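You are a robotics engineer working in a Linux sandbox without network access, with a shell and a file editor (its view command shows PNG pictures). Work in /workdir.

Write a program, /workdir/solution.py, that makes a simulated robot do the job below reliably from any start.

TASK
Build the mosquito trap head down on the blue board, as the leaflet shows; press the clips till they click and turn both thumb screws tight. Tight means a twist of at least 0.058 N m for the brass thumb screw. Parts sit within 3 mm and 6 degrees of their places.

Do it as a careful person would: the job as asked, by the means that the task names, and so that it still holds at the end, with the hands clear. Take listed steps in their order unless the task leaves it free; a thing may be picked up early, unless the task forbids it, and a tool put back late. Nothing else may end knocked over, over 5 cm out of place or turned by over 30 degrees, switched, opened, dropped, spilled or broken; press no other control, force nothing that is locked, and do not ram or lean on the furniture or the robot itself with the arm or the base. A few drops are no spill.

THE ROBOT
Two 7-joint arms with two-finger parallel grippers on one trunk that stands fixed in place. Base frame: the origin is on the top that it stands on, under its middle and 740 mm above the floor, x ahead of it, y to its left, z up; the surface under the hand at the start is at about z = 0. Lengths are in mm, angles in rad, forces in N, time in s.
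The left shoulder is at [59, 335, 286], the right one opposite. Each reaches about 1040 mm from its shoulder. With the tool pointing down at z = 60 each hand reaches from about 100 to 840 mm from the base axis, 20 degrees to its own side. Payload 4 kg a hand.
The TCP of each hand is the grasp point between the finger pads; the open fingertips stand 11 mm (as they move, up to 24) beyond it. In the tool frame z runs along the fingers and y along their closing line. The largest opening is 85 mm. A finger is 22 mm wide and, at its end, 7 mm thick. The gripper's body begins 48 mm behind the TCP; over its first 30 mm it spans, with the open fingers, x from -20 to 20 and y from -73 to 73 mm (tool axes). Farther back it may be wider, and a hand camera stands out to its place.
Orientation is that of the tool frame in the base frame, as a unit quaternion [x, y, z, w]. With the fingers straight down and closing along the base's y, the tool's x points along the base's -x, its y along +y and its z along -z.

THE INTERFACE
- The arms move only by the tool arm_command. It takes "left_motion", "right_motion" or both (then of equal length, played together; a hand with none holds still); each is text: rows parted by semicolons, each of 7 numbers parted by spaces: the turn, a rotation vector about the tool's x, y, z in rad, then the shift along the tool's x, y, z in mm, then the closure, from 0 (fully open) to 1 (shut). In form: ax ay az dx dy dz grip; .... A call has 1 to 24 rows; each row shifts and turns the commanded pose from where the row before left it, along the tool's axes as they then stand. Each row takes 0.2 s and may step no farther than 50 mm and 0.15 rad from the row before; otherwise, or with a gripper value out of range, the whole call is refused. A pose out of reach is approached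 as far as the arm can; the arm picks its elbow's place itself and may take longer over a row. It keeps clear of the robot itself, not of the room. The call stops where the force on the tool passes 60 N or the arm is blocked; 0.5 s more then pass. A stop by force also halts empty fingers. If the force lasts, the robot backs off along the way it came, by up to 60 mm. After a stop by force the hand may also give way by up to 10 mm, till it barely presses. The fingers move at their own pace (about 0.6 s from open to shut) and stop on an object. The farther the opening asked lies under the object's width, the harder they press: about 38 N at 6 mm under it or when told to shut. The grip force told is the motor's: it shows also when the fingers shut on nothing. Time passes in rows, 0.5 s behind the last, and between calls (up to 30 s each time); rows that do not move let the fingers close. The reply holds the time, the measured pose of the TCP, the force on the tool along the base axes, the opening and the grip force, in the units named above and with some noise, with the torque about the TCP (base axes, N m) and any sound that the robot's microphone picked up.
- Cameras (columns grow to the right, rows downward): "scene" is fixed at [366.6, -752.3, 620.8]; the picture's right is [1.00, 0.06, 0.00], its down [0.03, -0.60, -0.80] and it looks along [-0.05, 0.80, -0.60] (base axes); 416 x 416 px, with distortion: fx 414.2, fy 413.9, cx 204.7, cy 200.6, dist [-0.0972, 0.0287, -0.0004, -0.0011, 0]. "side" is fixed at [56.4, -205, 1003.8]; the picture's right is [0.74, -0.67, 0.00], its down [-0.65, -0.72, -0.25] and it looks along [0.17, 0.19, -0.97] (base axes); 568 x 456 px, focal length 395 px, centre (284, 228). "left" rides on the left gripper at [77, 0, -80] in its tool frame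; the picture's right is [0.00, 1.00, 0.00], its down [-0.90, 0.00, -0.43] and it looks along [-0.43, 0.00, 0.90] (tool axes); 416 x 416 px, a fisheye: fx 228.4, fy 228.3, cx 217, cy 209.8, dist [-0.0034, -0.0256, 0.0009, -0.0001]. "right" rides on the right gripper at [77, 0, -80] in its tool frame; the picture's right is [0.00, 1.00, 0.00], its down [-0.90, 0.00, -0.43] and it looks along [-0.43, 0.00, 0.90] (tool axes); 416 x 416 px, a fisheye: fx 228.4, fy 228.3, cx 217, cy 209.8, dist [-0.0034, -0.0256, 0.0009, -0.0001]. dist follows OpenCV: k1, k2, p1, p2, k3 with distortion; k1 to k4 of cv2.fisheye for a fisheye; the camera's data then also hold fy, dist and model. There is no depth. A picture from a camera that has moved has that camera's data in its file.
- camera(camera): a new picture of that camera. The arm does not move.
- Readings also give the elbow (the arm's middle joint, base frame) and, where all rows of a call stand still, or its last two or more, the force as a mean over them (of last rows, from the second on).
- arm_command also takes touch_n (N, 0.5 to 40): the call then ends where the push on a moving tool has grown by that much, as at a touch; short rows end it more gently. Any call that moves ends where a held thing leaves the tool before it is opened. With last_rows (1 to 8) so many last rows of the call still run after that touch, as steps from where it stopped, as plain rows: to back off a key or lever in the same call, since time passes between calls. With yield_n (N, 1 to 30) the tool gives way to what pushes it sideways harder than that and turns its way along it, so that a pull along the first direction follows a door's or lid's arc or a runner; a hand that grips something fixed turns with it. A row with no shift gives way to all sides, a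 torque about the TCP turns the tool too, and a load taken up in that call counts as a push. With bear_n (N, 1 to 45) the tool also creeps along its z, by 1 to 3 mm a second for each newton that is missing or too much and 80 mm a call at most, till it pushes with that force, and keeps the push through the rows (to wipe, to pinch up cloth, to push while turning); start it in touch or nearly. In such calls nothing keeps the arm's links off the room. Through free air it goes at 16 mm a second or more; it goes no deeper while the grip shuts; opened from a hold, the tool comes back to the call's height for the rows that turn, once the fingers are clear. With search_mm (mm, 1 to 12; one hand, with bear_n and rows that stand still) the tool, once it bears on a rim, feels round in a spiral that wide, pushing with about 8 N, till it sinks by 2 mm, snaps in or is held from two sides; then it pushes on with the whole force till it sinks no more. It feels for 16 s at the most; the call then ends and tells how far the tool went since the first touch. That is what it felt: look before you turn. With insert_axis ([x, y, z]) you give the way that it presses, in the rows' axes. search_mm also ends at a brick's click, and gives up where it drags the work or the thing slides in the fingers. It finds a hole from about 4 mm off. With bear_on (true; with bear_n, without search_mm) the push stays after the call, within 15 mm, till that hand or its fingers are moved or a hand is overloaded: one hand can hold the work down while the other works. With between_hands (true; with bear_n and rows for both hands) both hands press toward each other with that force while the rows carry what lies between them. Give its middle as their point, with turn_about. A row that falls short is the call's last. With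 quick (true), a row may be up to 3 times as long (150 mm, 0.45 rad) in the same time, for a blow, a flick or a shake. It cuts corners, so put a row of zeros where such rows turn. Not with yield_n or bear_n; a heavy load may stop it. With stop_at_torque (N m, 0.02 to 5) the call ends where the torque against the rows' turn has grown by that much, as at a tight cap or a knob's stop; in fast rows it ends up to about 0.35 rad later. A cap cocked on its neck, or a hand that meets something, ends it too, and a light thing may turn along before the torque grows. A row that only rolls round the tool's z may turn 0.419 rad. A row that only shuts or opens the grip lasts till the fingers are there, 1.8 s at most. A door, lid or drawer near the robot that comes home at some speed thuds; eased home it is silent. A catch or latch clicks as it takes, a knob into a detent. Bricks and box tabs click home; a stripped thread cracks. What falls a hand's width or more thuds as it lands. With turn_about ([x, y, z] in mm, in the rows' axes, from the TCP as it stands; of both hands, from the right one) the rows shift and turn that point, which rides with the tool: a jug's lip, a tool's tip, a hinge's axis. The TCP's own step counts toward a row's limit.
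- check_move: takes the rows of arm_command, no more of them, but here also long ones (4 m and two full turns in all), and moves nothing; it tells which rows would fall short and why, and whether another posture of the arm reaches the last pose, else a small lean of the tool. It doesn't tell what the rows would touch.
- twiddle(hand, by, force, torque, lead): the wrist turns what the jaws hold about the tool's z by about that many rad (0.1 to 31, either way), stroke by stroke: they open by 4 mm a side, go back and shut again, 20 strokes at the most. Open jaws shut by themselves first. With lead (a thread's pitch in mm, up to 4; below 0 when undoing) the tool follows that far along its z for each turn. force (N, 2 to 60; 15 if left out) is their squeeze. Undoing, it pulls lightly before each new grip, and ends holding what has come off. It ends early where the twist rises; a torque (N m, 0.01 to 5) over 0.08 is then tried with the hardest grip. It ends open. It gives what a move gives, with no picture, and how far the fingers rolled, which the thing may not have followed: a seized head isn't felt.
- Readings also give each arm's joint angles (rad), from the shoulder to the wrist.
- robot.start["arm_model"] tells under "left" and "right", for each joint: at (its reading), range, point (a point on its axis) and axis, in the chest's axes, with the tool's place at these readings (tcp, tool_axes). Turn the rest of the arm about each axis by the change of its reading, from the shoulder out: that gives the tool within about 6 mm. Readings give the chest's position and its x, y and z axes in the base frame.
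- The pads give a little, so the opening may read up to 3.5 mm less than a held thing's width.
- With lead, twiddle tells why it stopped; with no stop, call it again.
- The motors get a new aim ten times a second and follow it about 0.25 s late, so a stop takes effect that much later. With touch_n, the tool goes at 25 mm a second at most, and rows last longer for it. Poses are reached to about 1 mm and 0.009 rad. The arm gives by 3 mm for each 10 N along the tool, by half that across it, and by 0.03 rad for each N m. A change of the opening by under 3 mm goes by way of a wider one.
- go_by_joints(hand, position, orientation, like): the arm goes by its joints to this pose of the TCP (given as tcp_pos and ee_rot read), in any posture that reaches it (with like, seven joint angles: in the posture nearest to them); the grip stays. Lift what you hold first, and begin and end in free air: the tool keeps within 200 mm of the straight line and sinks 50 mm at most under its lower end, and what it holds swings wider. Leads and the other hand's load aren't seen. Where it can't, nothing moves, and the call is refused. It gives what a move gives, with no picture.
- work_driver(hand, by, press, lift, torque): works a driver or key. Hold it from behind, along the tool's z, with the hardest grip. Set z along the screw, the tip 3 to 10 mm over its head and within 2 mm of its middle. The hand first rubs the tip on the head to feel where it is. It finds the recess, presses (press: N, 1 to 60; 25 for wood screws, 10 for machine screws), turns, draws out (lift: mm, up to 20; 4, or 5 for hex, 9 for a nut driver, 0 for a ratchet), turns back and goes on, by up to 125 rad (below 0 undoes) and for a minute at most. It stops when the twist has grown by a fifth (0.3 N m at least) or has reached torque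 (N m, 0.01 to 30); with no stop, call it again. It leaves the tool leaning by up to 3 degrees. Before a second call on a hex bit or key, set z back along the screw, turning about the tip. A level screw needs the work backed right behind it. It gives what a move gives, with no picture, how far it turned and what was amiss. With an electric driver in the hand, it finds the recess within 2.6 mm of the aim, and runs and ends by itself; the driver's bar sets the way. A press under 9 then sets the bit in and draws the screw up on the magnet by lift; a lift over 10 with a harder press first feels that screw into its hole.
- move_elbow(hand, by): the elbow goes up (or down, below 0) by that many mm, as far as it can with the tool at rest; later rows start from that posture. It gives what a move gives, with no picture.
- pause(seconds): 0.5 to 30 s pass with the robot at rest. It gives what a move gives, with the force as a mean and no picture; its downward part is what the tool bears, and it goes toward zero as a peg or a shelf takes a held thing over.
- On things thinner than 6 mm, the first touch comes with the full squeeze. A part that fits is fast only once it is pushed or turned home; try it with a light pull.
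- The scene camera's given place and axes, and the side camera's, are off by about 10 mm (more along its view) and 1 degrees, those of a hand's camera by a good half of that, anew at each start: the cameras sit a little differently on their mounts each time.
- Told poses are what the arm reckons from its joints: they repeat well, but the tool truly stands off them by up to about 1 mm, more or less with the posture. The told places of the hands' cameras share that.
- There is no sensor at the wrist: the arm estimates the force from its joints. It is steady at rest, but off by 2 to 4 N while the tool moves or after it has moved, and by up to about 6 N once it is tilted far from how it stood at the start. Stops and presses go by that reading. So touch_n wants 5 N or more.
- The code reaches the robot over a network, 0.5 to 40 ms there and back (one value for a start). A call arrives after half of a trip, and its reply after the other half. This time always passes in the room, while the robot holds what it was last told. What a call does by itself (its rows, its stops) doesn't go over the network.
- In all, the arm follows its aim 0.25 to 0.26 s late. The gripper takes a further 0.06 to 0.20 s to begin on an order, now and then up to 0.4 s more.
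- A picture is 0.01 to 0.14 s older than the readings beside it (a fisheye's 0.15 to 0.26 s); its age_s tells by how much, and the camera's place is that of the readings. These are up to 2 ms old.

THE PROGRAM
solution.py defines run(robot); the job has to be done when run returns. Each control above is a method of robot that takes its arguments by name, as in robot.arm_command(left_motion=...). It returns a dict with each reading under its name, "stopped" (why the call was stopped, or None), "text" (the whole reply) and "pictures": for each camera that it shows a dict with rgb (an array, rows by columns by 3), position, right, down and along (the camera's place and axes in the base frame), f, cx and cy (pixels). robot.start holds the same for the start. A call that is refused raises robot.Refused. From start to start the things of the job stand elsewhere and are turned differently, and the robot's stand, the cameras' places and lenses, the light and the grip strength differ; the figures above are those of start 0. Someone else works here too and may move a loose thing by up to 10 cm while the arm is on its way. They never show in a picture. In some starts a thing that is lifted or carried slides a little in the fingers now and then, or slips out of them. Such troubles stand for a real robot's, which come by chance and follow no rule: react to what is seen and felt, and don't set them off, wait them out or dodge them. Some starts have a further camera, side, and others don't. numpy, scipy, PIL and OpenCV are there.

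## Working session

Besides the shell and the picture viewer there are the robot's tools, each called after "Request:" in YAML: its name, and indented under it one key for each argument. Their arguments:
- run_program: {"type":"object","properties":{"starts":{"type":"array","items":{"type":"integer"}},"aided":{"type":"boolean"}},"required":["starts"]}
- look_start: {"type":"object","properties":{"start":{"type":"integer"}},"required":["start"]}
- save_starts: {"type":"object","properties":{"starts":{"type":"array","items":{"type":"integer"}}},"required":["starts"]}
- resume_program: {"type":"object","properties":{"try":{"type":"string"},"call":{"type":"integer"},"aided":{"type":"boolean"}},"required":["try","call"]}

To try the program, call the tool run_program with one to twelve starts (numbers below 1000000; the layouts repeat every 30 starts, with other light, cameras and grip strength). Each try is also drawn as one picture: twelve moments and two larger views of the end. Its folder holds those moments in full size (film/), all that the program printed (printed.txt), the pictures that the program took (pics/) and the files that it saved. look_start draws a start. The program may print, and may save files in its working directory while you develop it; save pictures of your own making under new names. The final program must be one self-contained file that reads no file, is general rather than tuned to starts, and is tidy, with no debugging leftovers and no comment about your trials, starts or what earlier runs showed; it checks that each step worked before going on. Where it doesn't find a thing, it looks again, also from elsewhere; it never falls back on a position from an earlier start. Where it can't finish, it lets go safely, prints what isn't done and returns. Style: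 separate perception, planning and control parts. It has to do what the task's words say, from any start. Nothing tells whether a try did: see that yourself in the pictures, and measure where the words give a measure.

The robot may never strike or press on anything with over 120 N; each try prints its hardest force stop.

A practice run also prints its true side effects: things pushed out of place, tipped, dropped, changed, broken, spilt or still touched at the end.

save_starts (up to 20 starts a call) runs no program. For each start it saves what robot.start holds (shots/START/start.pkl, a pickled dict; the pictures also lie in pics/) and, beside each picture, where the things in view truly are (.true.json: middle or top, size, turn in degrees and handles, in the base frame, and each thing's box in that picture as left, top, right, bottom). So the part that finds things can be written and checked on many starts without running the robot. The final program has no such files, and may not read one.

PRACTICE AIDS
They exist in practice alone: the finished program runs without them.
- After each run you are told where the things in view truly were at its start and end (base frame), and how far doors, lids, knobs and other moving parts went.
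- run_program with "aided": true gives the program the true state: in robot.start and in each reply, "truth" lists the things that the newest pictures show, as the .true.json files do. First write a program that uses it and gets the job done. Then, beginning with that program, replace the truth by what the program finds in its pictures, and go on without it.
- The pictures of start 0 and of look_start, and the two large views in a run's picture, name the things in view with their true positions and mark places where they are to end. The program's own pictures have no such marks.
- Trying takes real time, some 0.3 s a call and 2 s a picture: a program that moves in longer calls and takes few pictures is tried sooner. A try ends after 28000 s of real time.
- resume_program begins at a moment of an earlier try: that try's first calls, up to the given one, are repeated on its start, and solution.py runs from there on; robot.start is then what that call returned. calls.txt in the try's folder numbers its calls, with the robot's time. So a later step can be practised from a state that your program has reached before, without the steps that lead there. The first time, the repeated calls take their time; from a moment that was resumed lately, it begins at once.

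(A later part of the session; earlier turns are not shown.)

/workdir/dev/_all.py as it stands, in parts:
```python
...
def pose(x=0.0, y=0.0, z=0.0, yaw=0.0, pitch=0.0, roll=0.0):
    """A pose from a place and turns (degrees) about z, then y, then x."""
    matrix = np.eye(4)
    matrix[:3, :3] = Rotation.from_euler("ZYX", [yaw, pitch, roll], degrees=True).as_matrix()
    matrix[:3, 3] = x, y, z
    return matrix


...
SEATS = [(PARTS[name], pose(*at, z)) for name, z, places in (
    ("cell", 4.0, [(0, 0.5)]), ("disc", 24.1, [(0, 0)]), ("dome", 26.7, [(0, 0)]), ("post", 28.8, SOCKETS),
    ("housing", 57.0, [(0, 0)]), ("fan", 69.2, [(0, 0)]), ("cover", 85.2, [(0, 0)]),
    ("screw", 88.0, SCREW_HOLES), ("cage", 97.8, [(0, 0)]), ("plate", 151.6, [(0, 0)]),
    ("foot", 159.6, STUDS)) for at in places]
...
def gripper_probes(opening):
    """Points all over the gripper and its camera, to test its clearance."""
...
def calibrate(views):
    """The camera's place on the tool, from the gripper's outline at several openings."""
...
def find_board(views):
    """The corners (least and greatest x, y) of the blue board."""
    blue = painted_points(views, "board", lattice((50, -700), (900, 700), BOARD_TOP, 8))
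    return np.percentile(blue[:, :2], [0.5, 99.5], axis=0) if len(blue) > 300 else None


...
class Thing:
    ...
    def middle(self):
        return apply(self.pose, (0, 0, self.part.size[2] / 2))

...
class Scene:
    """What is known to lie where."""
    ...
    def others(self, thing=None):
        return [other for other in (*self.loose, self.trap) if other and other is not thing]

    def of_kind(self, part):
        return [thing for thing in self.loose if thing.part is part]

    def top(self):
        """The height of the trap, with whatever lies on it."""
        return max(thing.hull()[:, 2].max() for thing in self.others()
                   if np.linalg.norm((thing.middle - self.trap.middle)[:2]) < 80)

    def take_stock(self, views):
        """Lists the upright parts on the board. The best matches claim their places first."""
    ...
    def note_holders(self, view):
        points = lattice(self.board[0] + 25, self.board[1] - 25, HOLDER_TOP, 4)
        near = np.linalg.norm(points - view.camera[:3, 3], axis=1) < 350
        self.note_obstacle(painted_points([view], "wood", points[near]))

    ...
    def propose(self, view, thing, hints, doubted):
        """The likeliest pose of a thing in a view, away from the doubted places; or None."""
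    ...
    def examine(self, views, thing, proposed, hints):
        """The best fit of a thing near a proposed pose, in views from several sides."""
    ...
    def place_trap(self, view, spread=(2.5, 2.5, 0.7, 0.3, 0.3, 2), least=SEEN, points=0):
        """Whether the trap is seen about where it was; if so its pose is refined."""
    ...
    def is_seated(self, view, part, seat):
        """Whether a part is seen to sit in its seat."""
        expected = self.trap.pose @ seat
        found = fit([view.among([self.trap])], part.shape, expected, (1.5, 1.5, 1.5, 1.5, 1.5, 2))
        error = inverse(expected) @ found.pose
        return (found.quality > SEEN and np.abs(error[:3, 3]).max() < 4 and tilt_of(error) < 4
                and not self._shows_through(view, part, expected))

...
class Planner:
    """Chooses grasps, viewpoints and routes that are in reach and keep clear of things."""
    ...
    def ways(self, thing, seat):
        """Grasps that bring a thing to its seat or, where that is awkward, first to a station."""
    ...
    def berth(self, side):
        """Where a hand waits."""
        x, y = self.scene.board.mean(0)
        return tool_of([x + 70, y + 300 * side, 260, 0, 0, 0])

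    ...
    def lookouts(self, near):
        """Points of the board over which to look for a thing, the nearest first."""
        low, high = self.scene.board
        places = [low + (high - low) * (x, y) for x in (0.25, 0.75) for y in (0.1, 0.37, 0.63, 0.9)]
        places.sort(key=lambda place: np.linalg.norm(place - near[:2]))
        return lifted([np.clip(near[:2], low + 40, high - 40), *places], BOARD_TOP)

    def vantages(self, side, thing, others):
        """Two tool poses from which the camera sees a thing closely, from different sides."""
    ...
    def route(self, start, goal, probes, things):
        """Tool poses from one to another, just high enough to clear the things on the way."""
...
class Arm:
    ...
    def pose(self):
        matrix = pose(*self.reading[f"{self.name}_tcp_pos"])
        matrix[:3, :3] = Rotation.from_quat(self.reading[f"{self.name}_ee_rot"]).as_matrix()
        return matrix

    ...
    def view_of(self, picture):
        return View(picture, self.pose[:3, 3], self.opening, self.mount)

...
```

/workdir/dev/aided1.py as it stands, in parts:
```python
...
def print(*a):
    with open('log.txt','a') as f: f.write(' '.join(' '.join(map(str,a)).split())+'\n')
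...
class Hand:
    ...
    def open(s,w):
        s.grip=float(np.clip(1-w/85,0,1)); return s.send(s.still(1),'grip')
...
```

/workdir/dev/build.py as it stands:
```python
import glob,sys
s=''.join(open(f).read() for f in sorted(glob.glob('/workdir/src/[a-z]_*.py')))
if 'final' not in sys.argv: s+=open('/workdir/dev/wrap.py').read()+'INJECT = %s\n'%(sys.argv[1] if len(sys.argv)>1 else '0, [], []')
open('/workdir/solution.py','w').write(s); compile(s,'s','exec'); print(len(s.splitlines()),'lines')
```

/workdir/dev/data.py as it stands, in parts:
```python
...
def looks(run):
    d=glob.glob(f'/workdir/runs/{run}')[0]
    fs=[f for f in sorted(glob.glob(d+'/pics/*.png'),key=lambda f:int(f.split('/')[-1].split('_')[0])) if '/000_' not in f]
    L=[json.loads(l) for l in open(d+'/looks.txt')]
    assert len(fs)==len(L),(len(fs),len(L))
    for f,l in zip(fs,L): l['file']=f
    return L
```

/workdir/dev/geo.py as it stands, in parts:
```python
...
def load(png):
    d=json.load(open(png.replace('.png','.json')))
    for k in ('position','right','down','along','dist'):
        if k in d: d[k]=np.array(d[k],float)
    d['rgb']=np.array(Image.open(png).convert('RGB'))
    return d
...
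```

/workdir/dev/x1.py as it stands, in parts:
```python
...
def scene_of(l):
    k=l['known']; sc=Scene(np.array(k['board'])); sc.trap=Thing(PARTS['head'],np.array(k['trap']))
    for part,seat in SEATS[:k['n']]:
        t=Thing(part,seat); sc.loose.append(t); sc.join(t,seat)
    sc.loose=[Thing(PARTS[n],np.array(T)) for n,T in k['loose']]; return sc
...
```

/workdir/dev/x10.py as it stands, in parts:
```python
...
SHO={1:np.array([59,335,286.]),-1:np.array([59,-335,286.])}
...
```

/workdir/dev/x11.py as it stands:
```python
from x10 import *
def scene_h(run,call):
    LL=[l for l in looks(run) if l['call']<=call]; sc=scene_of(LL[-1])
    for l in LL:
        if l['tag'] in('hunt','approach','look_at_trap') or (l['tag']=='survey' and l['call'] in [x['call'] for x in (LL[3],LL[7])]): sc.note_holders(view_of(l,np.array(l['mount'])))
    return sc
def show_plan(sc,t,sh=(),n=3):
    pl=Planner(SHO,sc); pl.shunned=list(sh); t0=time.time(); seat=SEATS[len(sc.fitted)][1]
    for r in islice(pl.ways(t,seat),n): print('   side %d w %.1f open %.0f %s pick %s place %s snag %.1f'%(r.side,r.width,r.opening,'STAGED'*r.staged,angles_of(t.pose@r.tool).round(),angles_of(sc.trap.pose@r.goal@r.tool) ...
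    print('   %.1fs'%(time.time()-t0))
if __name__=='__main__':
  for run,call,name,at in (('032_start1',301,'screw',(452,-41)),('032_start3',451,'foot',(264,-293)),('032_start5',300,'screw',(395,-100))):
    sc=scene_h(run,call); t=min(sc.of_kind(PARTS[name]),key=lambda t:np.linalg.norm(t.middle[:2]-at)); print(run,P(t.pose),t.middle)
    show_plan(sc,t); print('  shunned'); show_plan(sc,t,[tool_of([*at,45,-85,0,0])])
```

Request:
run_program:
  starts: [1,3,4,6,8,9,10,11]
  aided: true

```text
start 1: the program ran to its end; ended at 784 s after 533 calls; force stops 0; side effects: none; picture: runs/034_start1/film.png
truly, at the start (base frame, mm): small square fan middle [360.0, 312.0, 20.0], turned -90.0 degrees; funnel cover middle [280.0, -238.0, 42.0], turned -90.0 degrees; lithium cell middle [248.0, 152.0, 21.0], turned -90.0 degrees; round led disc middle [330.0, 169.0, 22.0], turned -90.0 degrees; purple light dome middle [470.0, 42.0, 25.0], turned -90.0 degrees; side post middle [265.0, 232.0, 30.0], turned -90.0 degrees; side post middle [265.0, 277.0, 30.0], turned -90.0 degrees; fan housing middle [445.0, 212.0, 31.0], turned -90.0 degrees; brass thumb screw middle [475.0, -18.0, 31.0], turned -90.0 degrees; brass thumb screw middle [475.0, -68.0, 31.0], turned -90.0 degrees; grey catch cage middle [435.0, -178.0, 41.0], turned -90.0 degrees; studded bottom plate middle [435.0, -321.0, 22.0], turned -90.0 degrees; rubber foot middle [238.0, -333.0, 19.0], turned -90.0 degrees; rubber foot middle [272.0, -369.0, 19.0], turned -90.0 degrees; rubber foot middle [306.0, -333.0, 19.0], turned -90.0 degrees; rubber foot middle [340.0, -369.0, 19.0], turned -90.0 degrees
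truly, at the end (base frame, mm): small square fan middle [301.0, -78.0, 89.0], turned -90.0 degrees; funnel cover middle [300.0, -78.0, 125.0], turned -90.0 degrees; lithium cell middle [300.0, -78.0, 25.0], turned -90.0 degrees; round led disc middle [300.0, -78.0, 46.0], turned -91.0 degrees; purple light dome middle [300.0, -78.0, 52.0], turned -90.0 degrees; side post middle [300.0, -124.0, 59.0], turned -90.0 degrees; side post middle [300.0, -32.0, 59.0], turned -91.0 degrees; fan housing middle [300.0, -78.0, 88.0], turned -90.0 degrees; brass thumb screw middle [341.0, -37.0, 117.0], turned -104.0 degrees; brass thumb screw middle [259.0, -119.0, 117.0], turned -105.0 degrees; grey catch cage middle [300.0, -78.0, 139.0], turned -90.0 degrees; studded bottom plate middle [300.0, -78.0, 173.0], turned -89.0 degrees; rubber foot middle [263.0, -116.0, 178.0], turned -90.0 degrees; rubber foot middle [262.0, -42.0, 178.0], turned -90.0 degrees; rubber foot middle [337.0, -115.0, 178.0], turned -88.0 degrees; rubber foot middle [336.0, -41.0, 178.0], turned -89.0 degrees
post: it slipped out of the fingers
screw: it slipped out of the fingers
The trap is built.

start 3: the program ran to its end; ended at 865 s after 570 calls; force stops 0; side effects: none; picture: runs/034_start3/film.png
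truly, at the start (base frame, mm): small square fan middle [360.0, 312.0, 20.0], turned -90.0 degrees; funnel cover middle [280.0, -238.0, 42.0], turned -90.0 degrees; lithium cell middle [248.0, 152.0, 21.0], turned -90.0 degrees; round led disc middle [330.0, 169.0, 22.0], turned -90.0 degrees; purple light dome middle [470.0, 42.0, 25.0], turned -90.0 degrees; side post middle [265.0, 232.0, 30.0], turned -90.0 degrees; side post middle [265.0, 277.0, 30.0], turned -90.0 degrees; fan housing middle [445.0, 212.0, 31.0], turned -90.0 degrees; brass thumb screw middle [475.0, -18.0, 31.0], turned -90.0 degrees; brass thumb screw middle [475.0, -68.0, 31.0], turned -90.0 degrees; grey catch cage middle [435.0, -178.0, 41.0], turned -90.0 degrees; studded bottom plate middle [435.0, -321.0, 22.0], turned -90.0 degrees; rubber foot middle [238.0, -333.0, 19.0], turned -90.0 degrees; rubber foot middle [272.0, -369.0, 19.0], turned -90.0 degrees; rubber foot middle [306.0, -333.0, 19.0], turned -90.0 degrees; rubber foot middle [340.0, -369.0, 19.0], turned -90.0 degrees
truly, at the end (base frame, mm): small square fan middle [301.0, -78.0, 89.0], turned -90.0 degrees; funnel cover middle [300.0, -79.0, 125.0], turned -90.0 degrees; lithium cell middle [300.0, -78.0, 25.0], turned -90.0 degrees; round led disc middle [300.0, -78.0, 46.0], turned -90.0 degrees; purple light dome middle [300.0, -78.0, 52.0], turned -90.0 degrees; side post middle [300.0, -124.0, 59.0], turned 90.0 degrees; side post middle [300.0, -32.0, 59.0], turned -90.0 degrees; fan housing middle [300.0, -78.0, 88.0], turned -90.0 degrees; brass thumb screw middle [341.0, -37.0, 117.0], turned -92.0 degrees; brass thumb screw middle [259.0, -119.0, 117.0], turned -105.0 degrees; grey catch cage middle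 [300.0, -79.0, 139.0], turned -90.0 degrees; studded bottom plate middle [300.0, -79.0, 173.0], turned -90.0 degrees; rubber foot middle [263.0, -116.0, 178.0], turned -90.0 degrees; rubber foot middle [263.0, -42.0, 178.0], turned -90.0 degrees; rubber foot middle [337.0, -116.0, 178.0], turned -94.0 degrees; rubber foot middle [337.0, -42.0, 178.0], turned -62.0 degrees
cell: it slipped out of the fingers
post: it slipped out of the fingers
foot: it slipped out of the fingers
The trap is built.

start 4: the program ran to its end; ended at 820 s after 550 calls; force stops 0; side effects: none; picture: runs/034_start4/film.png
truly, at the start (base frame, mm): small square fan middle [360.0, 312.0, 20.0], turned -90.0 degrees; funnel cover middle [280.0, -238.0, 42.0], turned -90.0 degrees; lithium cell middle [248.0, 152.0, 21.0], turned -90.0 degrees; round led disc middle [330.0, 169.0, 22.0], turned -90.0 degrees; purple light dome middle [470.0, 42.0, 25.0], turned -90.0 degrees; side post middle [265.0, 232.0, 30.0], turned -90.0 degrees; side post middle [265.0, 277.0, 30.0], turned -90.0 degrees; fan housing middle [445.0, 212.0, 31.0], turned -90.0 degrees; brass thumb screw middle [475.0, -18.0, 31.0], turned -90.0 degrees; brass thumb screw middle [475.0, -68.0, 31.0], turned -90.0 degrees; grey catch cage middle [435.0, -178.0, 41.0], turned -90.0 degrees; studded bottom plate middle [435.0, -321.0, 22.0], turned -90.0 degrees; rubber foot middle [238.0, -333.0, 19.0], turned -90.0 degrees; rubber foot middle [272.0, -369.0, 19.0], turned -90.0 degrees; rubber foot middle [306.0, -333.0, 19.0], turned -90.0 degrees; rubber foot middle [340.0, -369.0, 19.0], turned -90.0 degrees
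truly, at the end (base frame, mm): small square fan middle [301.0, -78.0, 89.0], turned -91.0 degrees; funnel cover middle [300.0, -78.0, 125.0], turned -90.0 degrees; lithium cell middle [301.0, -78.0, 26.0], turned -90.0 degrees; round led disc middle [301.0, -78.0, 46.0], turned -97.0 degrees; purple light dome middle [301.0, -78.0, 52.0], turned -89.0 degrees; side post middle [301.0, -124.0, 59.0], turned -90.0 degrees; side post middle [301.0, -32.0, 59.0], turned -91.0 degrees; fan housing middle [301.0, -78.0, 88.0], turned -90.0 degrees; brass thumb screw middle [342.0, -37.0, 117.0], turned -95.0 degrees; brass thumb screw middle [259.0, -118.0, 117.0], turned -101.0 degrees; grey catch cage middle [300.0, -78.0, 139.0], turned -91.0 degrees; studded bottom plate middle [300.0, -78.0, 173.0], turned -91.0 degrees; rubber foot middle [262.0, -114.0, 178.0], turned -75.0 degrees; rubber foot middle [264.0, -40.0, 178.0], turned -94.0 degrees; rubber foot middle [336.0, -115.0, 178.0], turned -91.0 degrees; rubber foot middle [338.0, -41.0, 178.0], turned -92.0 degrees
cell: it slipped out of the fingers
screw: it slipped out of the fingers
foot: it slipped out of the fingers
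The trap is built.

start 6: the program ran to its end; ended at 784 s after 525 calls; force stops 0; side effects: none; picture: runs/034_start6/film.png
truly, at the start (base frame, mm): small square fan middle [360.0, 312.0, 20.0], turned -90.0 degrees; funnel cover middle [280.0, -238.0, 42.0], turned -90.0 degrees; lithium cell middle [248.0, 152.0, 21.0], turned -90.0 degrees; round led disc middle [330.0, 169.0, 22.0], turned -90.0 degrees; purple light dome middle [470.0, 42.0, 25.0], turned -90.0 degrees; side post middle [265.0, 232.0, 30.0], turned -90.0 degrees; side post middle [265.0, 277.0, 30.0], turned -90.0 degrees; fan housing middle [445.0, 212.0, 31.0], turned -90.0 degrees; brass thumb screw middle [475.0, -18.0, 31.0], turned -90.0 degrees; brass thumb screw middle [475.0, -68.0, 31.0], turned -90.0 degrees; grey catch cage middle [435.0, -178.0, 41.0], turned -90.0 degrees; studded bottom plate middle [435.0, -321.0, 22.0], turned -90.0 degrees; rubber foot middle [238.0, -333.0, 19.0], turned -90.0 degrees; rubber foot middle [272.0, -369.0, 19.0], turned -90.0 degrees; rubber foot middle [306.0, -333.0, 19.0], turned -90.0 degrees; rubber foot middle [340.0, -369.0, 19.0], turned -90.0 degrees
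truly, at the end (base frame, mm): small square fan middle [301.0, -78.0, 89.0], turned -90.0 degrees; funnel cover middle [300.0, -77.0, 125.0], turned -89.0 degrees; lithium cell middle [300.0, -77.0, 25.0], turned -90.0 degrees; round led disc middle [300.0, -77.0, 46.0], turned -90.0 degrees; purple light dome middle [300.0, -77.0, 52.0], turned -90.0 degrees; side post middle [300.0, -123.0, 59.0], turned -90.0 degrees; side post middle [300.0, -31.0, 59.0], turned -91.0 degrees; fan housing middle [300.0, -77.0, 88.0], turned -90.0 degrees; brass thumb screw middle [341.0, -37.0, 117.0], turned -106.0 degrees; brass thumb screw middle [259.0, -118.0, 117.0], turned -107.0 degrees; grey catch cage middle [300.0, -77.0, 139.0], turned -90.0 degrees; studded bottom plate middle [300.0, -77.0, 173.0], turned -92.0 degrees; rubber foot middle [262.0, -113.0, 178.0], turned -78.0 degrees; rubber foot middle [264.0, -39.0, 178.0], turned -92.0 degrees; rubber foot middle [336.0, -115.0, 178.0], turned -91.0 degrees; rubber foot middle [338.0, -41.0, 178.0], turned -92.0 degrees
screw: it slipped out of the fingers
foot: it slipped out of the fingers
The trap is built.

start 8: the program ran to its end; ended at 861 s after 573 calls; force stops 0; side effects: none; picture: runs/034_start8/film.png
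truly, at the start (base frame, mm): small square fan middle [360.0, 312.0, 20.0], turned -90.0 degrees; funnel cover middle [280.0, -238.0, 42.0], turned -90.0 degrees; lithium cell middle [248.0, 152.0, 21.0], turned -90.0 degrees; round led disc middle [330.0, 169.0, 22.0], turned -90.0 degrees; purple light dome middle [470.0, 42.0, 25.0], turned -90.0 degrees; side post middle [265.0, 232.0, 30.0], turned -90.0 degrees; side post middle [265.0, 277.0, 30.0], turned -90.0 degrees; fan housing middle [445.0, 212.0, 31.0], turned -90.0 degrees; brass thumb screw middle [475.0, -18.0, 31.0], turned -90.0 degrees; brass thumb screw middle [475.0, -68.0, 31.0], turned -90.0 degrees; grey catch cage middle [435.0, -178.0, 41.0], turned -90.0 degrees; studded bottom plate middle [435.0, -321.0, 22.0], turned -90.0 degrees; rubber foot middle [238.0, -333.0, 19.0], turned -90.0 degrees; rubber foot middle [272.0, -369.0, 19.0], turned -90.0 degrees; rubber foot middle [306.0, -333.0, 19.0], turned -90.0 degrees; rubber foot middle [340.0, -369.0, 19.0], turned -90.0 degrees
truly, at the end (base frame, mm): small square fan middle [300.0, -77.0, 89.0], turned -90.0 degrees; funnel cover middle [299.0, -77.0, 125.0], turned -90.0 degrees; lithium cell middle [299.0, -77.0, 26.0], turned -90.0 degrees; round led disc middle [299.0, -77.0, 46.0], turned -91.0 degrees; purple light dome middle [299.0, -77.0, 52.0], turned -90.0 degrees; side post middle [299.0, -123.0, 59.0], turned 90.0 degrees; side post middle [299.0, -31.0, 59.0], turned -89.0 degrees; fan housing middle [299.0, -77.0, 88.0], turned -90.0 degrees; brass thumb screw middle [340.0, -37.0, 117.0], turned -95.0 degrees; brass thumb screw middle [258.0, -118.0, 117.0], turned -97.0 degrees; grey catch cage middle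 [299.0, -77.0, 139.0], turned -90.0 degrees; studded bottom plate middle [299.0, -77.0, 173.0], turned -90.0 degrees; rubber foot middle [262.0, -114.0, 178.0], turned -92.0 degrees; rubber foot middle [262.0, -40.0, 178.0], turned -92.0 degrees; rubber foot middle [336.0, -114.0, 178.0], turned -92.0 degrees; rubber foot middle [336.0, -40.0, 178.0], turned -92.0 degrees
post: it slipped out of the fingers
screw: it slipped out of the fingers
cage: it slipped out of the fingers
The trap is built.

start 9: the program ran to its end; ended at 884 s after 585 calls; force stops 0; side effects: none; picture: runs/034_start9/film.png
truly, at the start (base frame, mm): small square fan middle [360.0, 312.0, 20.0], turned -90.0 degrees; funnel cover middle [280.0, -238.0, 42.0], turned -90.0 degrees; lithium cell middle [248.0, 152.0, 21.0], turned -90.0 degrees; round led disc middle [330.0, 169.0, 22.0], turned -90.0 degrees; purple light dome middle [470.0, 42.0, 25.0], turned -90.0 degrees; side post middle [265.0, 232.0, 30.0], turned -90.0 degrees; side post middle [265.0, 277.0, 30.0], turned -90.0 degrees; fan housing middle [445.0, 212.0, 31.0], turned -90.0 degrees; brass thumb screw middle [475.0, -18.0, 31.0], turned -90.0 degrees; brass thumb screw middle [475.0, -68.0, 31.0], turned -90.0 degrees; grey catch cage middle [435.0, -178.0, 41.0], turned -90.0 degrees; studded bottom plate middle [435.0, -321.0, 22.0], turned -90.0 degrees; rubber foot middle [238.0, -333.0, 19.0], turned -90.0 degrees; rubber foot middle [272.0, -369.0, 19.0], turned -90.0 degrees; rubber foot middle [306.0, -333.0, 19.0], turned -90.0 degrees; rubber foot middle [340.0, -369.0, 19.0], turned -90.0 degrees
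truly, at the end (base frame, mm): small square fan middle [300.0, -79.0, 89.0], turned -89.0 degrees; funnel cover middle [300.0, -78.0, 125.0], turned -89.0 degrees; round led disc middle [300.0, -78.0, 46.0], turned -91.0 degrees; purple light dome middle [300.0, -78.0, 52.0], turned -88.0 degrees; side post middle [301.0, -124.0, 59.0], turned -89.0 degrees; side post middle [299.0, -32.0, 59.0], turned -90.0 degrees; fan housing middle [300.0, -78.0, 88.0], turned -89.0 degrees; brass thumb screw middle [340.0, -36.0, 117.0], turned -2.0 degrees; brass thumb screw middle [260.0, -120.0, 117.0], turned -97.0 degrees; grey catch cage middle [300.0, -78.0, 139.0], turned -89.0 degrees; studded bottom plate middle [300.0, -78.0, 173.0], turned -89.0 degrees; rubber foot middle [264.0, -116.0, 178.0], turned -79.0 degrees; rubber foot middle [263.0, -42.0, 178.0], turned -98.0 degrees; rubber foot middle [338.0, -115.0, 178.0], turned -91.0 degrees; rubber foot middle [337.0, -41.0, 178.0], turned -89.0 degrees; lamp head middle [300.0, -78.0, 32.0], turned -89.0 degrees
screw: it slipped out of the fingers
screw: the fingers met something on the way down
foot: it slipped out of the fingers
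The trap is built.

start 10: the program ran to its end; ended at 813 s after 526 calls; force stops 0; side effects: none; picture: runs/034_start10/film.png
truly, at the start (base frame, mm): small square fan middle [360.0, 312.0, 20.0], turned -90.0 degrees; funnel cover middle [280.0, -238.0, 42.0], turned -90.0 degrees; lithium cell middle [248.0, 152.0, 21.0], turned -90.0 degrees; round led disc middle [330.0, 169.0, 22.0], turned -90.0 degrees; purple light dome middle [470.0, 42.0, 25.0], turned -90.0 degrees; side post middle [265.0, 232.0, 30.0], turned -90.0 degrees; side post middle [265.0, 277.0, 30.0], turned -90.0 degrees; fan housing middle [445.0, 212.0, 31.0], turned -90.0 degrees; brass thumb screw middle [475.0, -18.0, 31.0], turned -90.0 degrees; brass thumb screw middle [475.0, -68.0, 31.0], turned -90.0 degrees; grey catch cage middle [435.0, -178.0, 41.0], turned -90.0 degrees; studded bottom plate middle [435.0, -321.0, 22.0], turned -90.0 degrees; rubber foot middle [238.0, -333.0, 19.0], turned -90.0 degrees; rubber foot middle [272.0, -369.0, 19.0], turned -90.0 degrees; rubber foot middle [306.0, -333.0, 19.0], turned -90.0 degrees; rubber foot middle [340.0, -369.0, 19.0], turned -90.0 degrees
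truly, at the end (base frame, mm): small square fan middle [300.0, -78.0, 89.0], turned -89.0 degrees; funnel cover middle [299.0, -78.0, 125.0], turned -89.0 degrees; lithium cell middle [300.0, -78.0, 26.0], turned -89.0 degrees; round led disc middle [300.0, -78.0, 46.0], turned -91.0 degrees; purple light dome middle [300.0, -78.0, 52.0], turned -89.0 degrees; side post middle [301.0, -124.0, 59.0], turned -89.0 degrees; side post middle [299.0, -32.0, 59.0], turned -89.0 degrees; fan housing middle [300.0, -78.0, 88.0], turned -89.0 degrees; brass thumb screw middle [340.0, -36.0, 117.0], turned -102.0 degrees; brass thumb screw middle [259.0, -119.0, 117.0], turned -99.0 degrees; grey catch cage middle [299.0, -78.0, 139.0], turned -89.0 degrees; studded bottom plate middle [299.0, -78.0, 173.0], turned -90.0 degrees; rubber foot middle [262.0, -115.0, 178.0], turned -88.0 degrees; rubber foot middle [262.0, -41.0, 178.0], turned -87.0 degrees; rubber foot middle [336.0, -114.0, 178.0], turned -89.0 degrees; rubber foot middle [336.0, -40.0, 178.0], turned -90.0 degrees
post: it slipped out of the fingers
post: it slipped out of the fingers
The trap is built.

start 11: the program ran to its end; ended at 799 s after 529 calls; force stops 0; side effects: none; picture: runs/034_start11/film.png
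truly, at the start (base frame, mm): small square fan middle [360.0, 312.0, 20.0], turned -90.0 degrees; funnel cover middle [280.0, -238.0, 42.0], turned -90.0 degrees; lithium cell middle [248.0, 152.0, 21.0], turned -90.0 degrees; round led disc middle [330.0, 169.0, 22.0], turned -90.0 degrees; purple light dome middle [470.0, 42.0, 25.0], turned -90.0 degrees; side post middle [265.0, 232.0, 30.0], turned -90.0 degrees; side post middle [265.0, 277.0, 30.0], turned -90.0 degrees; fan housing middle [445.0, 212.0, 31.0], turned -90.0 degrees; brass thumb screw middle [475.0, -18.0, 31.0], turned -90.0 degrees; brass thumb screw middle [475.0, -68.0, 31.0], turned -90.0 degrees; grey catch cage middle [435.0, -178.0, 41.0], turned -90.0 degrees; studded bottom plate middle [435.0, -321.0, 22.0], turned -90.0 degrees; rubber foot middle [238.0, -333.0, 19.0], turned -90.0 degrees; rubber foot middle [272.0, -369.0, 19.0], turned -90.0 degrees; rubber foot middle [306.0, -333.0, 19.0], turned -90.0 degrees; rubber foot middle [340.0, -369.0, 19.0], turned -90.0 degrees
truly, at the end (base frame, mm): small square fan middle [300.0, -79.0, 89.0], turned -91.0 degrees; funnel cover middle [301.0, -78.0, 125.0], turned -91.0 degrees; lithium cell middle [300.0, -78.0, 26.0], turned -91.0 degrees; round led disc middle [300.0, -78.0, 46.0], turned -92.0 degrees; purple light dome middle [300.0, -78.0, 52.0], turned -91.0 degrees; side post middle [299.0, -124.0, 59.0], turned -91.0 degrees; fan housing middle [300.0, -78.0, 88.0], turned -91.0 degrees; brass thumb screw middle [342.0, -38.0, 117.0], turned -77.0 degrees; brass thumb screw middle [258.0, -118.0, 117.0], turned -100.0 degrees; grey catch cage middle [301.0, -78.0, 139.0], turned -91.0 degrees; studded bottom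 plate middle [301.0, -78.0, 173.0], turned -92.0 degrees; rubber foot middle [262.0, -113.0, 178.0], turned -91.0 degrees; rubber foot middle [265.0, -39.0, 178.0], turned -90.0 degrees; rubber foot middle [336.0, -116.0, 178.0], turned -93.0 degrees; rubber foot middle [339.0, -42.0, 178.0], turned -91.0 degrees; lamp head middle [300.0, -78.0, 32.0], turned -91.0 degrees
screw: it slipped out of the fingers
foot: it slipped out of the fingers
The trap is built.
```

```bash
cd /workdir; rm -rf src_v4; cp -r src src_v4; cd dev; python sm.py 34 16 9 | cut -c1-175; grep -h "INJECT" ../runs/034_*/log.txt | awk '{printf "%s %s; ", $4,$5}'; echo; grep twiddle ../runs/034_start{9,11}/log.txt | sed 's/.*\[.fingers/fingers/'
```

```text
===== 034_start9
  screw | !! INJECT drop screw 0.25 (453.9 -21.0 103.1 y0.1 t0.3)
  screw | !! set_down it slipped out of the fingers
  screw | -- propose (452.9 -20.9 18.7 y90.9 t88.9) 0.73 1.4s
  screw | -- examine (453.2 -21.2 18.7 y89.3 t90.0) 0.69/0.69 2.7s
  screw | -- choose side -1 w14 STAGED pick [453. -45. 39. -91. -0. 0.] place [385. 59. 41. -91. -0. 0.] 7.6s
  screw | FIT check screw (452.5 -21.8 18.6 y-93.5 t90.0) d [-0.6 -0.6 -0.1] n68 q0.52
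  screw | !! pick the fingers met something on the way down
  screw | -- propose (454.2 -21.1 18.9 y90.9 t88.8) 0.69 1.7s
  screw | -- examine (453.6 -21.3 19.2 y87.9 t90.0) 0.71/0.71 3.0s
  screw | -- choose side -1 w34 STAGED pick [446. -38. 39. -2. -0. 0.] place [376. 66. 40. -2. -0. 0.] 0.6s
  screw | FIT check screw (452.3 -20.8 19.3 y94.4 t89.9) d [-1.3 0.6 0.1] n60 q0.42
  screw | FIT pick screw (453.1 -21.2 19.4 y-89.0 t90.0) d [ 0.7 -0.5 0. ] n63 q0.52
  screw | FIT in_fingers screw (384.1 82.1 34.1 y-98.7 t90.7) d [ 0.7 -0.8 -0.9] n58 q0.53
  screw | -- choose side -1 w14 STAGED pick [383. 60. 37. -92. -0. 0.] place [310. 66. 40. -0. -0. 0.] 4.0s
  screw | FIT check screw (384.1 84.6 18.2 y-92.8 t90.2) d [ 0.2 1.4 -0.2] n68 q0.53
  screw | FIT pick screw (384.4 84.2 18.1 y-92.1 t90.1) d [ 0.3 -0.3 -0.1] n78 q0.35
  ... 29
post 0.35; screw 0.15; post 0.15; post 0.15; screw 0.35; foot 0.35; post 0.25; foot 0.15; screw 0.15; foot 0.15; screw 0.15; foot 0.35; post 0.25; screw 0.25; screw 0.25; foot 0.35; 
fingers rolled: 1.606', 'strokes: 3', 'stopped: the twist at the wrist rose to the torque asked for']
fingers rolled: 1.623', 'strokes: 3', 'stopped: the twist at the wrist rose to the torque asked for']
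fingers rolled: 1.606', 'strokes: 3', 'stopped: the twist at the wrist rose to the torque asked for']
fingers rolled: 1.99', 'strokes: 3', 'stopped: the twist at the wrist rose to the torque asked for']
```

```bash
cd /workdir/dev; python build.py final; awk 'length>100{print FILENAME": "FNR": "length}' ../solution.py | wc -l; awk 'length>104{print FNR": "length": "$0}' ../solution.py; python - <<'E'
import ast,re
s=open('/workdir/solution.py').read(); t=ast.parse(s)
names=set()
for n in ast.walk(t):
    if isinstance(n,(ast.FunctionDef,ast.ClassDef)): names.add(n.name)
    if isinstance(n,(ast.Import,ast.ImportFrom)): names|={(a.asname or a.name) for a in n.names}
    if isinstance(n,ast.Name) and isinstance(n.ctx,ast.Store): names.add(n.id)
    if isinstance(n,ast.Attribute) and isinstance(n.ctx,ast.Store): names.add(n.attr)
    if isinstance(n,ast.arg): names.add(n.arg)
print([n for n in names if len(re.findall(r'\b'+n+r'\b',s))<2])
for f in ast.walk(t):
    if isinstance(f,ast.FunctionDef):
        st={n.id for n in ast.walk(f) if isinstance(n,ast.Name) and isinstance(n.ctx,ast.Store)}|{a.arg for a in f.args.args}
        ld={n.id for n in ast.walk(f) if isinstance(n,ast.Name) and isinstance(n.ctx,ast.Load)}
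        if st-ld-{'_','self'}: print(f.name,st-ld)
print([f.name for f in ast.walk(t) if isinstance(f,(ast.FunctionDef,ast.ClassDef)) and not ast.get_docstring(f) and f.end_lineno-f.lineno>4])
E
```

```text
1822 lines
51
382: 107:     ("cell", 4.0, [(0, 0.5)]), ("disc", 24.1, [(0, 0)]), ("dome", 26.7, [(0, 0)]), ("post", 28.8, SOCKETS),
405: 113:         solids += [Solid((half_x, (outer - inner) / 2, 0), heights, at=(0, side * (inner + outer) / 2), edges="")
429: 107:     palm = np.array([(12.7, 0, -51.8), (12.7, 7.5, -49.7), (12.7, 14.5, -49.7)])[:3 if opening > 55 else 2]
596: 105:         slope = np.sqrt(np.maximum(across(sample(self.gradients, 2 * along + 0.5), normals[:, None]), 0))
599: 105:         shift = np.where(peak, 0.25 * (before - after) / np.minimum(before - 2 * here + after, -1e-6), 0)
618: 110:                 rates.append(np.column_stack([((view.project(apply(probe, points)) - pixels) * normals).sum(1)
640: 107:         scores = np.mean([score(frame @ steps @ inverse(frame), blur) for score, frame in scorers], axis=0)
887: 106:             if found.sureness > SUSPECTED and all(np.linalg.norm(middle - each) > 15 for each in doubted):
913: 106:                                                or self._shows_through(views[-1], thing.part, found.pose)):
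978: 106:             > max(13, min(part.size[:2]) + min(other.part.size[:2]) - 8) for other in self.others(thing)))
1130: 108:             cost += 4 * (near & (np.linalg.norm(tools[..., :3, :3] - blocked[:3, :3], axis=(-2, -1)) < 0.5))
1205: 111:                 at_pick[hold] = min((extra + self.crowding(picks[hold], (width + spare, width), others, floor),
1269: 107:                        for other in others for own in [apply(inverse(other.pose), ends)]), tool[2, 3] // 30
1280: 105:             blocks.append((middle, np.linalg.norm(hull[:, :2] - middle, axis=1).max(), hull[:, 2].max()))
1738: 106:         planned, measured = inverse(grasp.tool), inverse(view.tool) @ (found.pose if seen else thing.pose)
['run']
['run', 'rims', 'sides', 'spots', 'distance', 'hides', '__init__', '__init__', 'project', '__init__', '__init__', 'call', '_rows', 'open_to', '__init__', 'build', 'locate_board', 'look_from', 'score']
```

```bash
cd /workdir/src; for f in *.py; do awk -v f=${f:0:1} 'length>100{print f FNR": "$0}' $f; done
```

```text
b134:     ("cell", 4.0, [(0, 0.5)]), ("disc", 24.1, [(0, 0)]), ("dome", 26.7, [(0, 0)]), ("post", 28.8, SOCKETS),
b138: PLUS_MARKS = np.array([(-13, -25.5, 4), (0, -25.5, 4), (13, -25.5, 4)])     # red, in the head's well
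b157:         solids += [Solid((half_x, (outer - inner) / 2, 0), heights, at=(0, side * (inner + outer) / 2), edges="")
b181:     palm = np.array([(12.7, 0, -51.8), (12.7, 7.5, -49.7), (12.7, 14.5, -49.7)])[:3 if opening > 55 else 2]
c79:             beyond = (self.colours - np.clip(self.colours, low, high)) / np.float32([0.15, 0.05, 0.05])
c98:         return np.stack([lens["cx"] + lens["f"] * x * scale, lens["cy"] + lens["fy"] * y * scale], -1)
c128:         return {name: points[seen & (shape.paints == name)] for name in np.unique(shape.paints[seen])}
c136:         """For sight lines round a small shape: whether they meet it, and whether they show a paint."""
c143:         """A function that rates many moves of a shape at once, by the edges and paints they meet."""
c146:         spots = {name: each[thinned(len(each), 25)] for name, each in self.spots(shape, where).items()}
c150:                 return self.project(each @ moves[:, :3, :3].transpose(0, 2, 1) + moves[:, None, :3, 3])
c164:         slope = np.sqrt(np.maximum(across(sample(self.gradients, 2 * along + 0.5), normals[:, None]), 0))
c167:         shift = np.where(peak, 0.25 * (before - after) / np.minimum(before - 2 * here + after, -1e-6), 0)
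c186:                 rates.append(np.column_stack([((view.project(apply(probe, points)) - pixels) * normals).sum(1)
c208:         scores = np.mean([score(frame @ steps @ inverse(frame), blur) for score, frame in scorers], axis=0)
c219:         weights = strengths * np.exp(-0.5 * ((offsets - (rates @ change)[:, None]) / tolerance) ** 2)
c260:     """A fit to compare with others. Bright metal shows few true edges; it is graded by its colour."""
c380:         """A measured pose, the same way round as its present one and without mere noise in its tilt."""
c383:             where = min(part.alike(where), key=lambda each: abs(wrap(yaw_of(each) - yaw_of(self.pose))))
c421:                 rough = guesses(view, part, self._tiles(part, view.tool[:2, 3], 260)[0], part.rests[0])
c455:             if found.sureness > SUSPECTED and all(np.linalg.norm(middle - each) > 15 for each in doubted):
c481:                                                or self._shows_through(views[-1], thing.part, found.pose)):
c496:         """Rough poses of a thing on free ground near a place, for every way in which it may rest."""
c502:             poses += islice(filter(possible, islice(guesses(view, thing.part, places, rest), 60)), 3)
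c511:         """Where to search near a place: on the board, on the trap and on the table round the board."""
c527:         twins += [apply(self.trap.pose, other.middle) for other in self.fitted if other.part is part]
c538:         return hidden.sum() > 10 and (view.crossings(pixels[hidden], normals[hidden], 2)[1].max(1).sum()
c544:         return self._is_new(view, thing, where) and (seeming.hull()[:, 2].min() > HOLDER_TOP + 8 or all(
c546:             > max(13, min(part.size[:2]) + min(other.part.size[:2]) - 8) for other in self.others(thing)))
c551:         top = pose(z=shape.hull[:, 2].max() - 10)       # near what is measured and what is fitted next
d11: SPARES = ((16, 0), (6, 3.5))    # how much wider than the part the fingers may come down, and its cost
d50:     """Holds from above. A hold is the tool's pose and the pinch in the part's frame, and the width."""
d70:                 yield (spin @ pose(*middle, pitch=slant) @ pose(z=fingertip(toppled.width), yaw=turn)
d75:     """Holds of a small thing square to it as it lies, also with the pads shifted off a neighbour."""
d82:             yield frame @ pose(shift, 0, 2.5 + fingertip(width)) @ DOWN, (0, 0, part.size[2] / 2), width
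d120:             cost += 4 * (near & (np.linalg.norm(tools[..., :3, :3] - blocked[:3, :3], axis=(-2, -1)) < 0.5))
d140:                 beneath = shape.hides(apply(back, points[gaps > -2] + (0, 0, 3)), apply(back, ZENITH))
d146:         apart = np.vstack([fingertips(tool, each) for each in openings])[:, None] - self.scene.holders
d174:                 rated += self.grasps(thing, [inverse(self.scene.trap.pose) @ goal], others, 3, holds)
d180:         holds = holds or (slanting_holds if part.toppled and not thing.upright else upright_holds)(part)
d195:                 at_pick[hold] = min((extra + self.crowding(picks[hold], (width + spare, width), others, floor),
d259:                        for other in others for own in [apply(inverse(other.pose), ends)]), tool[2, 3] // 30
d270:             blocks.append((middle, np.linalg.norm(hull[:, :2] - middle, axis=1).max(), hull[:, 2].max()))
e72:             count = int(np.ceil(max(np.linalg.norm(shift) / pace, np.linalg.norm(spin) / turn) - 1e-6))
e91:                 raise Blocked(f"the {self.name} arm was stopped: {reply['stopped'] or 'out of reach'}")
e114:         return "short" not in self.call("check_move", **self._motion(self._rows(line, 1000, 2)))["text"]
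e178:                    + [[0] * 6 + [self.closure]] + [[0, 0, -STROKE / 10, 0, 0, 0, self.closure]] * 10)
f124:                 found = self.scene.examine([view, *map(self.look_from, tools)], thing, proposed, hints)
f143:         return min(self.scene.of_kind(part), key=lambda thing: thing.middle[0] + thing.middle[1] / 10)
f254:         if not seen and not self.attempt:       # later it has just been found anew, and may be hidden
f256:         planned, measured = inverse(grasp.tool), inverse(view.tool) @ (found.pose if seen else thing.pose)
```

```bash
cd /workdir/dev; cat > reg.py <<'E'
# offline regression: numbers from perception and planning on recorded views
from x11 import *
import sys,pickle
R={}
LL=looks('034_start9'); L=[l for l in LL if l['tag']=='survey']
R['cal']=calibrate([view_of(l) for l in L[:3]])[0]
V=[view_of(l,np.array(l['mount'])) for l in (L[3],L[7])]; R['board']=find_board(V)
sc=Scene(R['board']); sc.take_stock(V); R['stock']=np.array([t.pose for t in sc.loose]); R['hold']=sc.holders
for run in ('034_start9','034_start3','034_start8'):
    LL=looks(run); H=[i for i,l in enumerate(LL[:-2]) if all(x['tag']=='hunt' for x in LL[i:i+3]) and LL[i-1]['tag']!='hunt']
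    for i in H[:3]:
        l=LL[i]; sc=scene_of(l); part,seat=SEATS[len(sc.fitted)]; t=min(sc.of_kind(part),key=lambda t:t.middle[0]+t.middle[1]/10)
        V=[view_of(x,np.array(x['mount'])) for x in LL[i:i+3]]; hints=(t.pose,sc.trap.pose@seat)
        for v in V: sc.note_holders(v)
        p=sc.propose(V[0],t,hints,[np.array([400,0,20.])])
        if p is None: continue
        f=sc.examine(V,t,p,hints); t.pose=f.pose; pl=Planner(SHO,sc)
        G=list(islice(pl.ways(t,seat),4)); pl.shunned=[t.pose@G[0].tool]; G+=list(islice(pl.ways(t,seat),2))
        R[run,i]=np.concatenate([p.ravel(),f.pose.ravel(),[f.quality,f.sureness],*[np.r_[g.tool.ravel(),g.goal.ravel(),g.width,g.opening,g.side,g.pinch] for g in G],
            np.ravel(pl.vantages(1,t,sc.others(t))),np.ravel(pl.route(pl.berth(1),sc.trap.pose@G[0].goal@G[0].tool,gripper_probes(30),sc.others())),np.ravel(pl.lookouts(t.middle))])
for l in [l for l in looks('034_start1') if l['tag']=='look_at_trap']:
    sc=scene_of(l); v=view_of(l,np.array(l['mount'])); part,seat=SEATS[len(sc.fitted)]
    R['seat',l['call']]=np.r_[sc.is_seated(v,part,seat),sc.place_trap(v),sc.trap.pose.ravel(),sc.top()]
if sys.argv[1]=='save': pickle.dump(R,open('reg.pkl','wb')); print(len(R))
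else:
    O=pickle.load(open('reg.pkl','rb')); print([(k,np.abs(O[k]-R[k]).max() if O[k].shape==R[k].shape else 'shape') for k in O if O[k].shape!=R[k].shape or np.abs(O[k]-R[k]).max()>1e-6] or 'same')
E
time python reg.py save
```

```text
33
real	1m54.499s
user	1m54.136s
sys	0m0.486s
```

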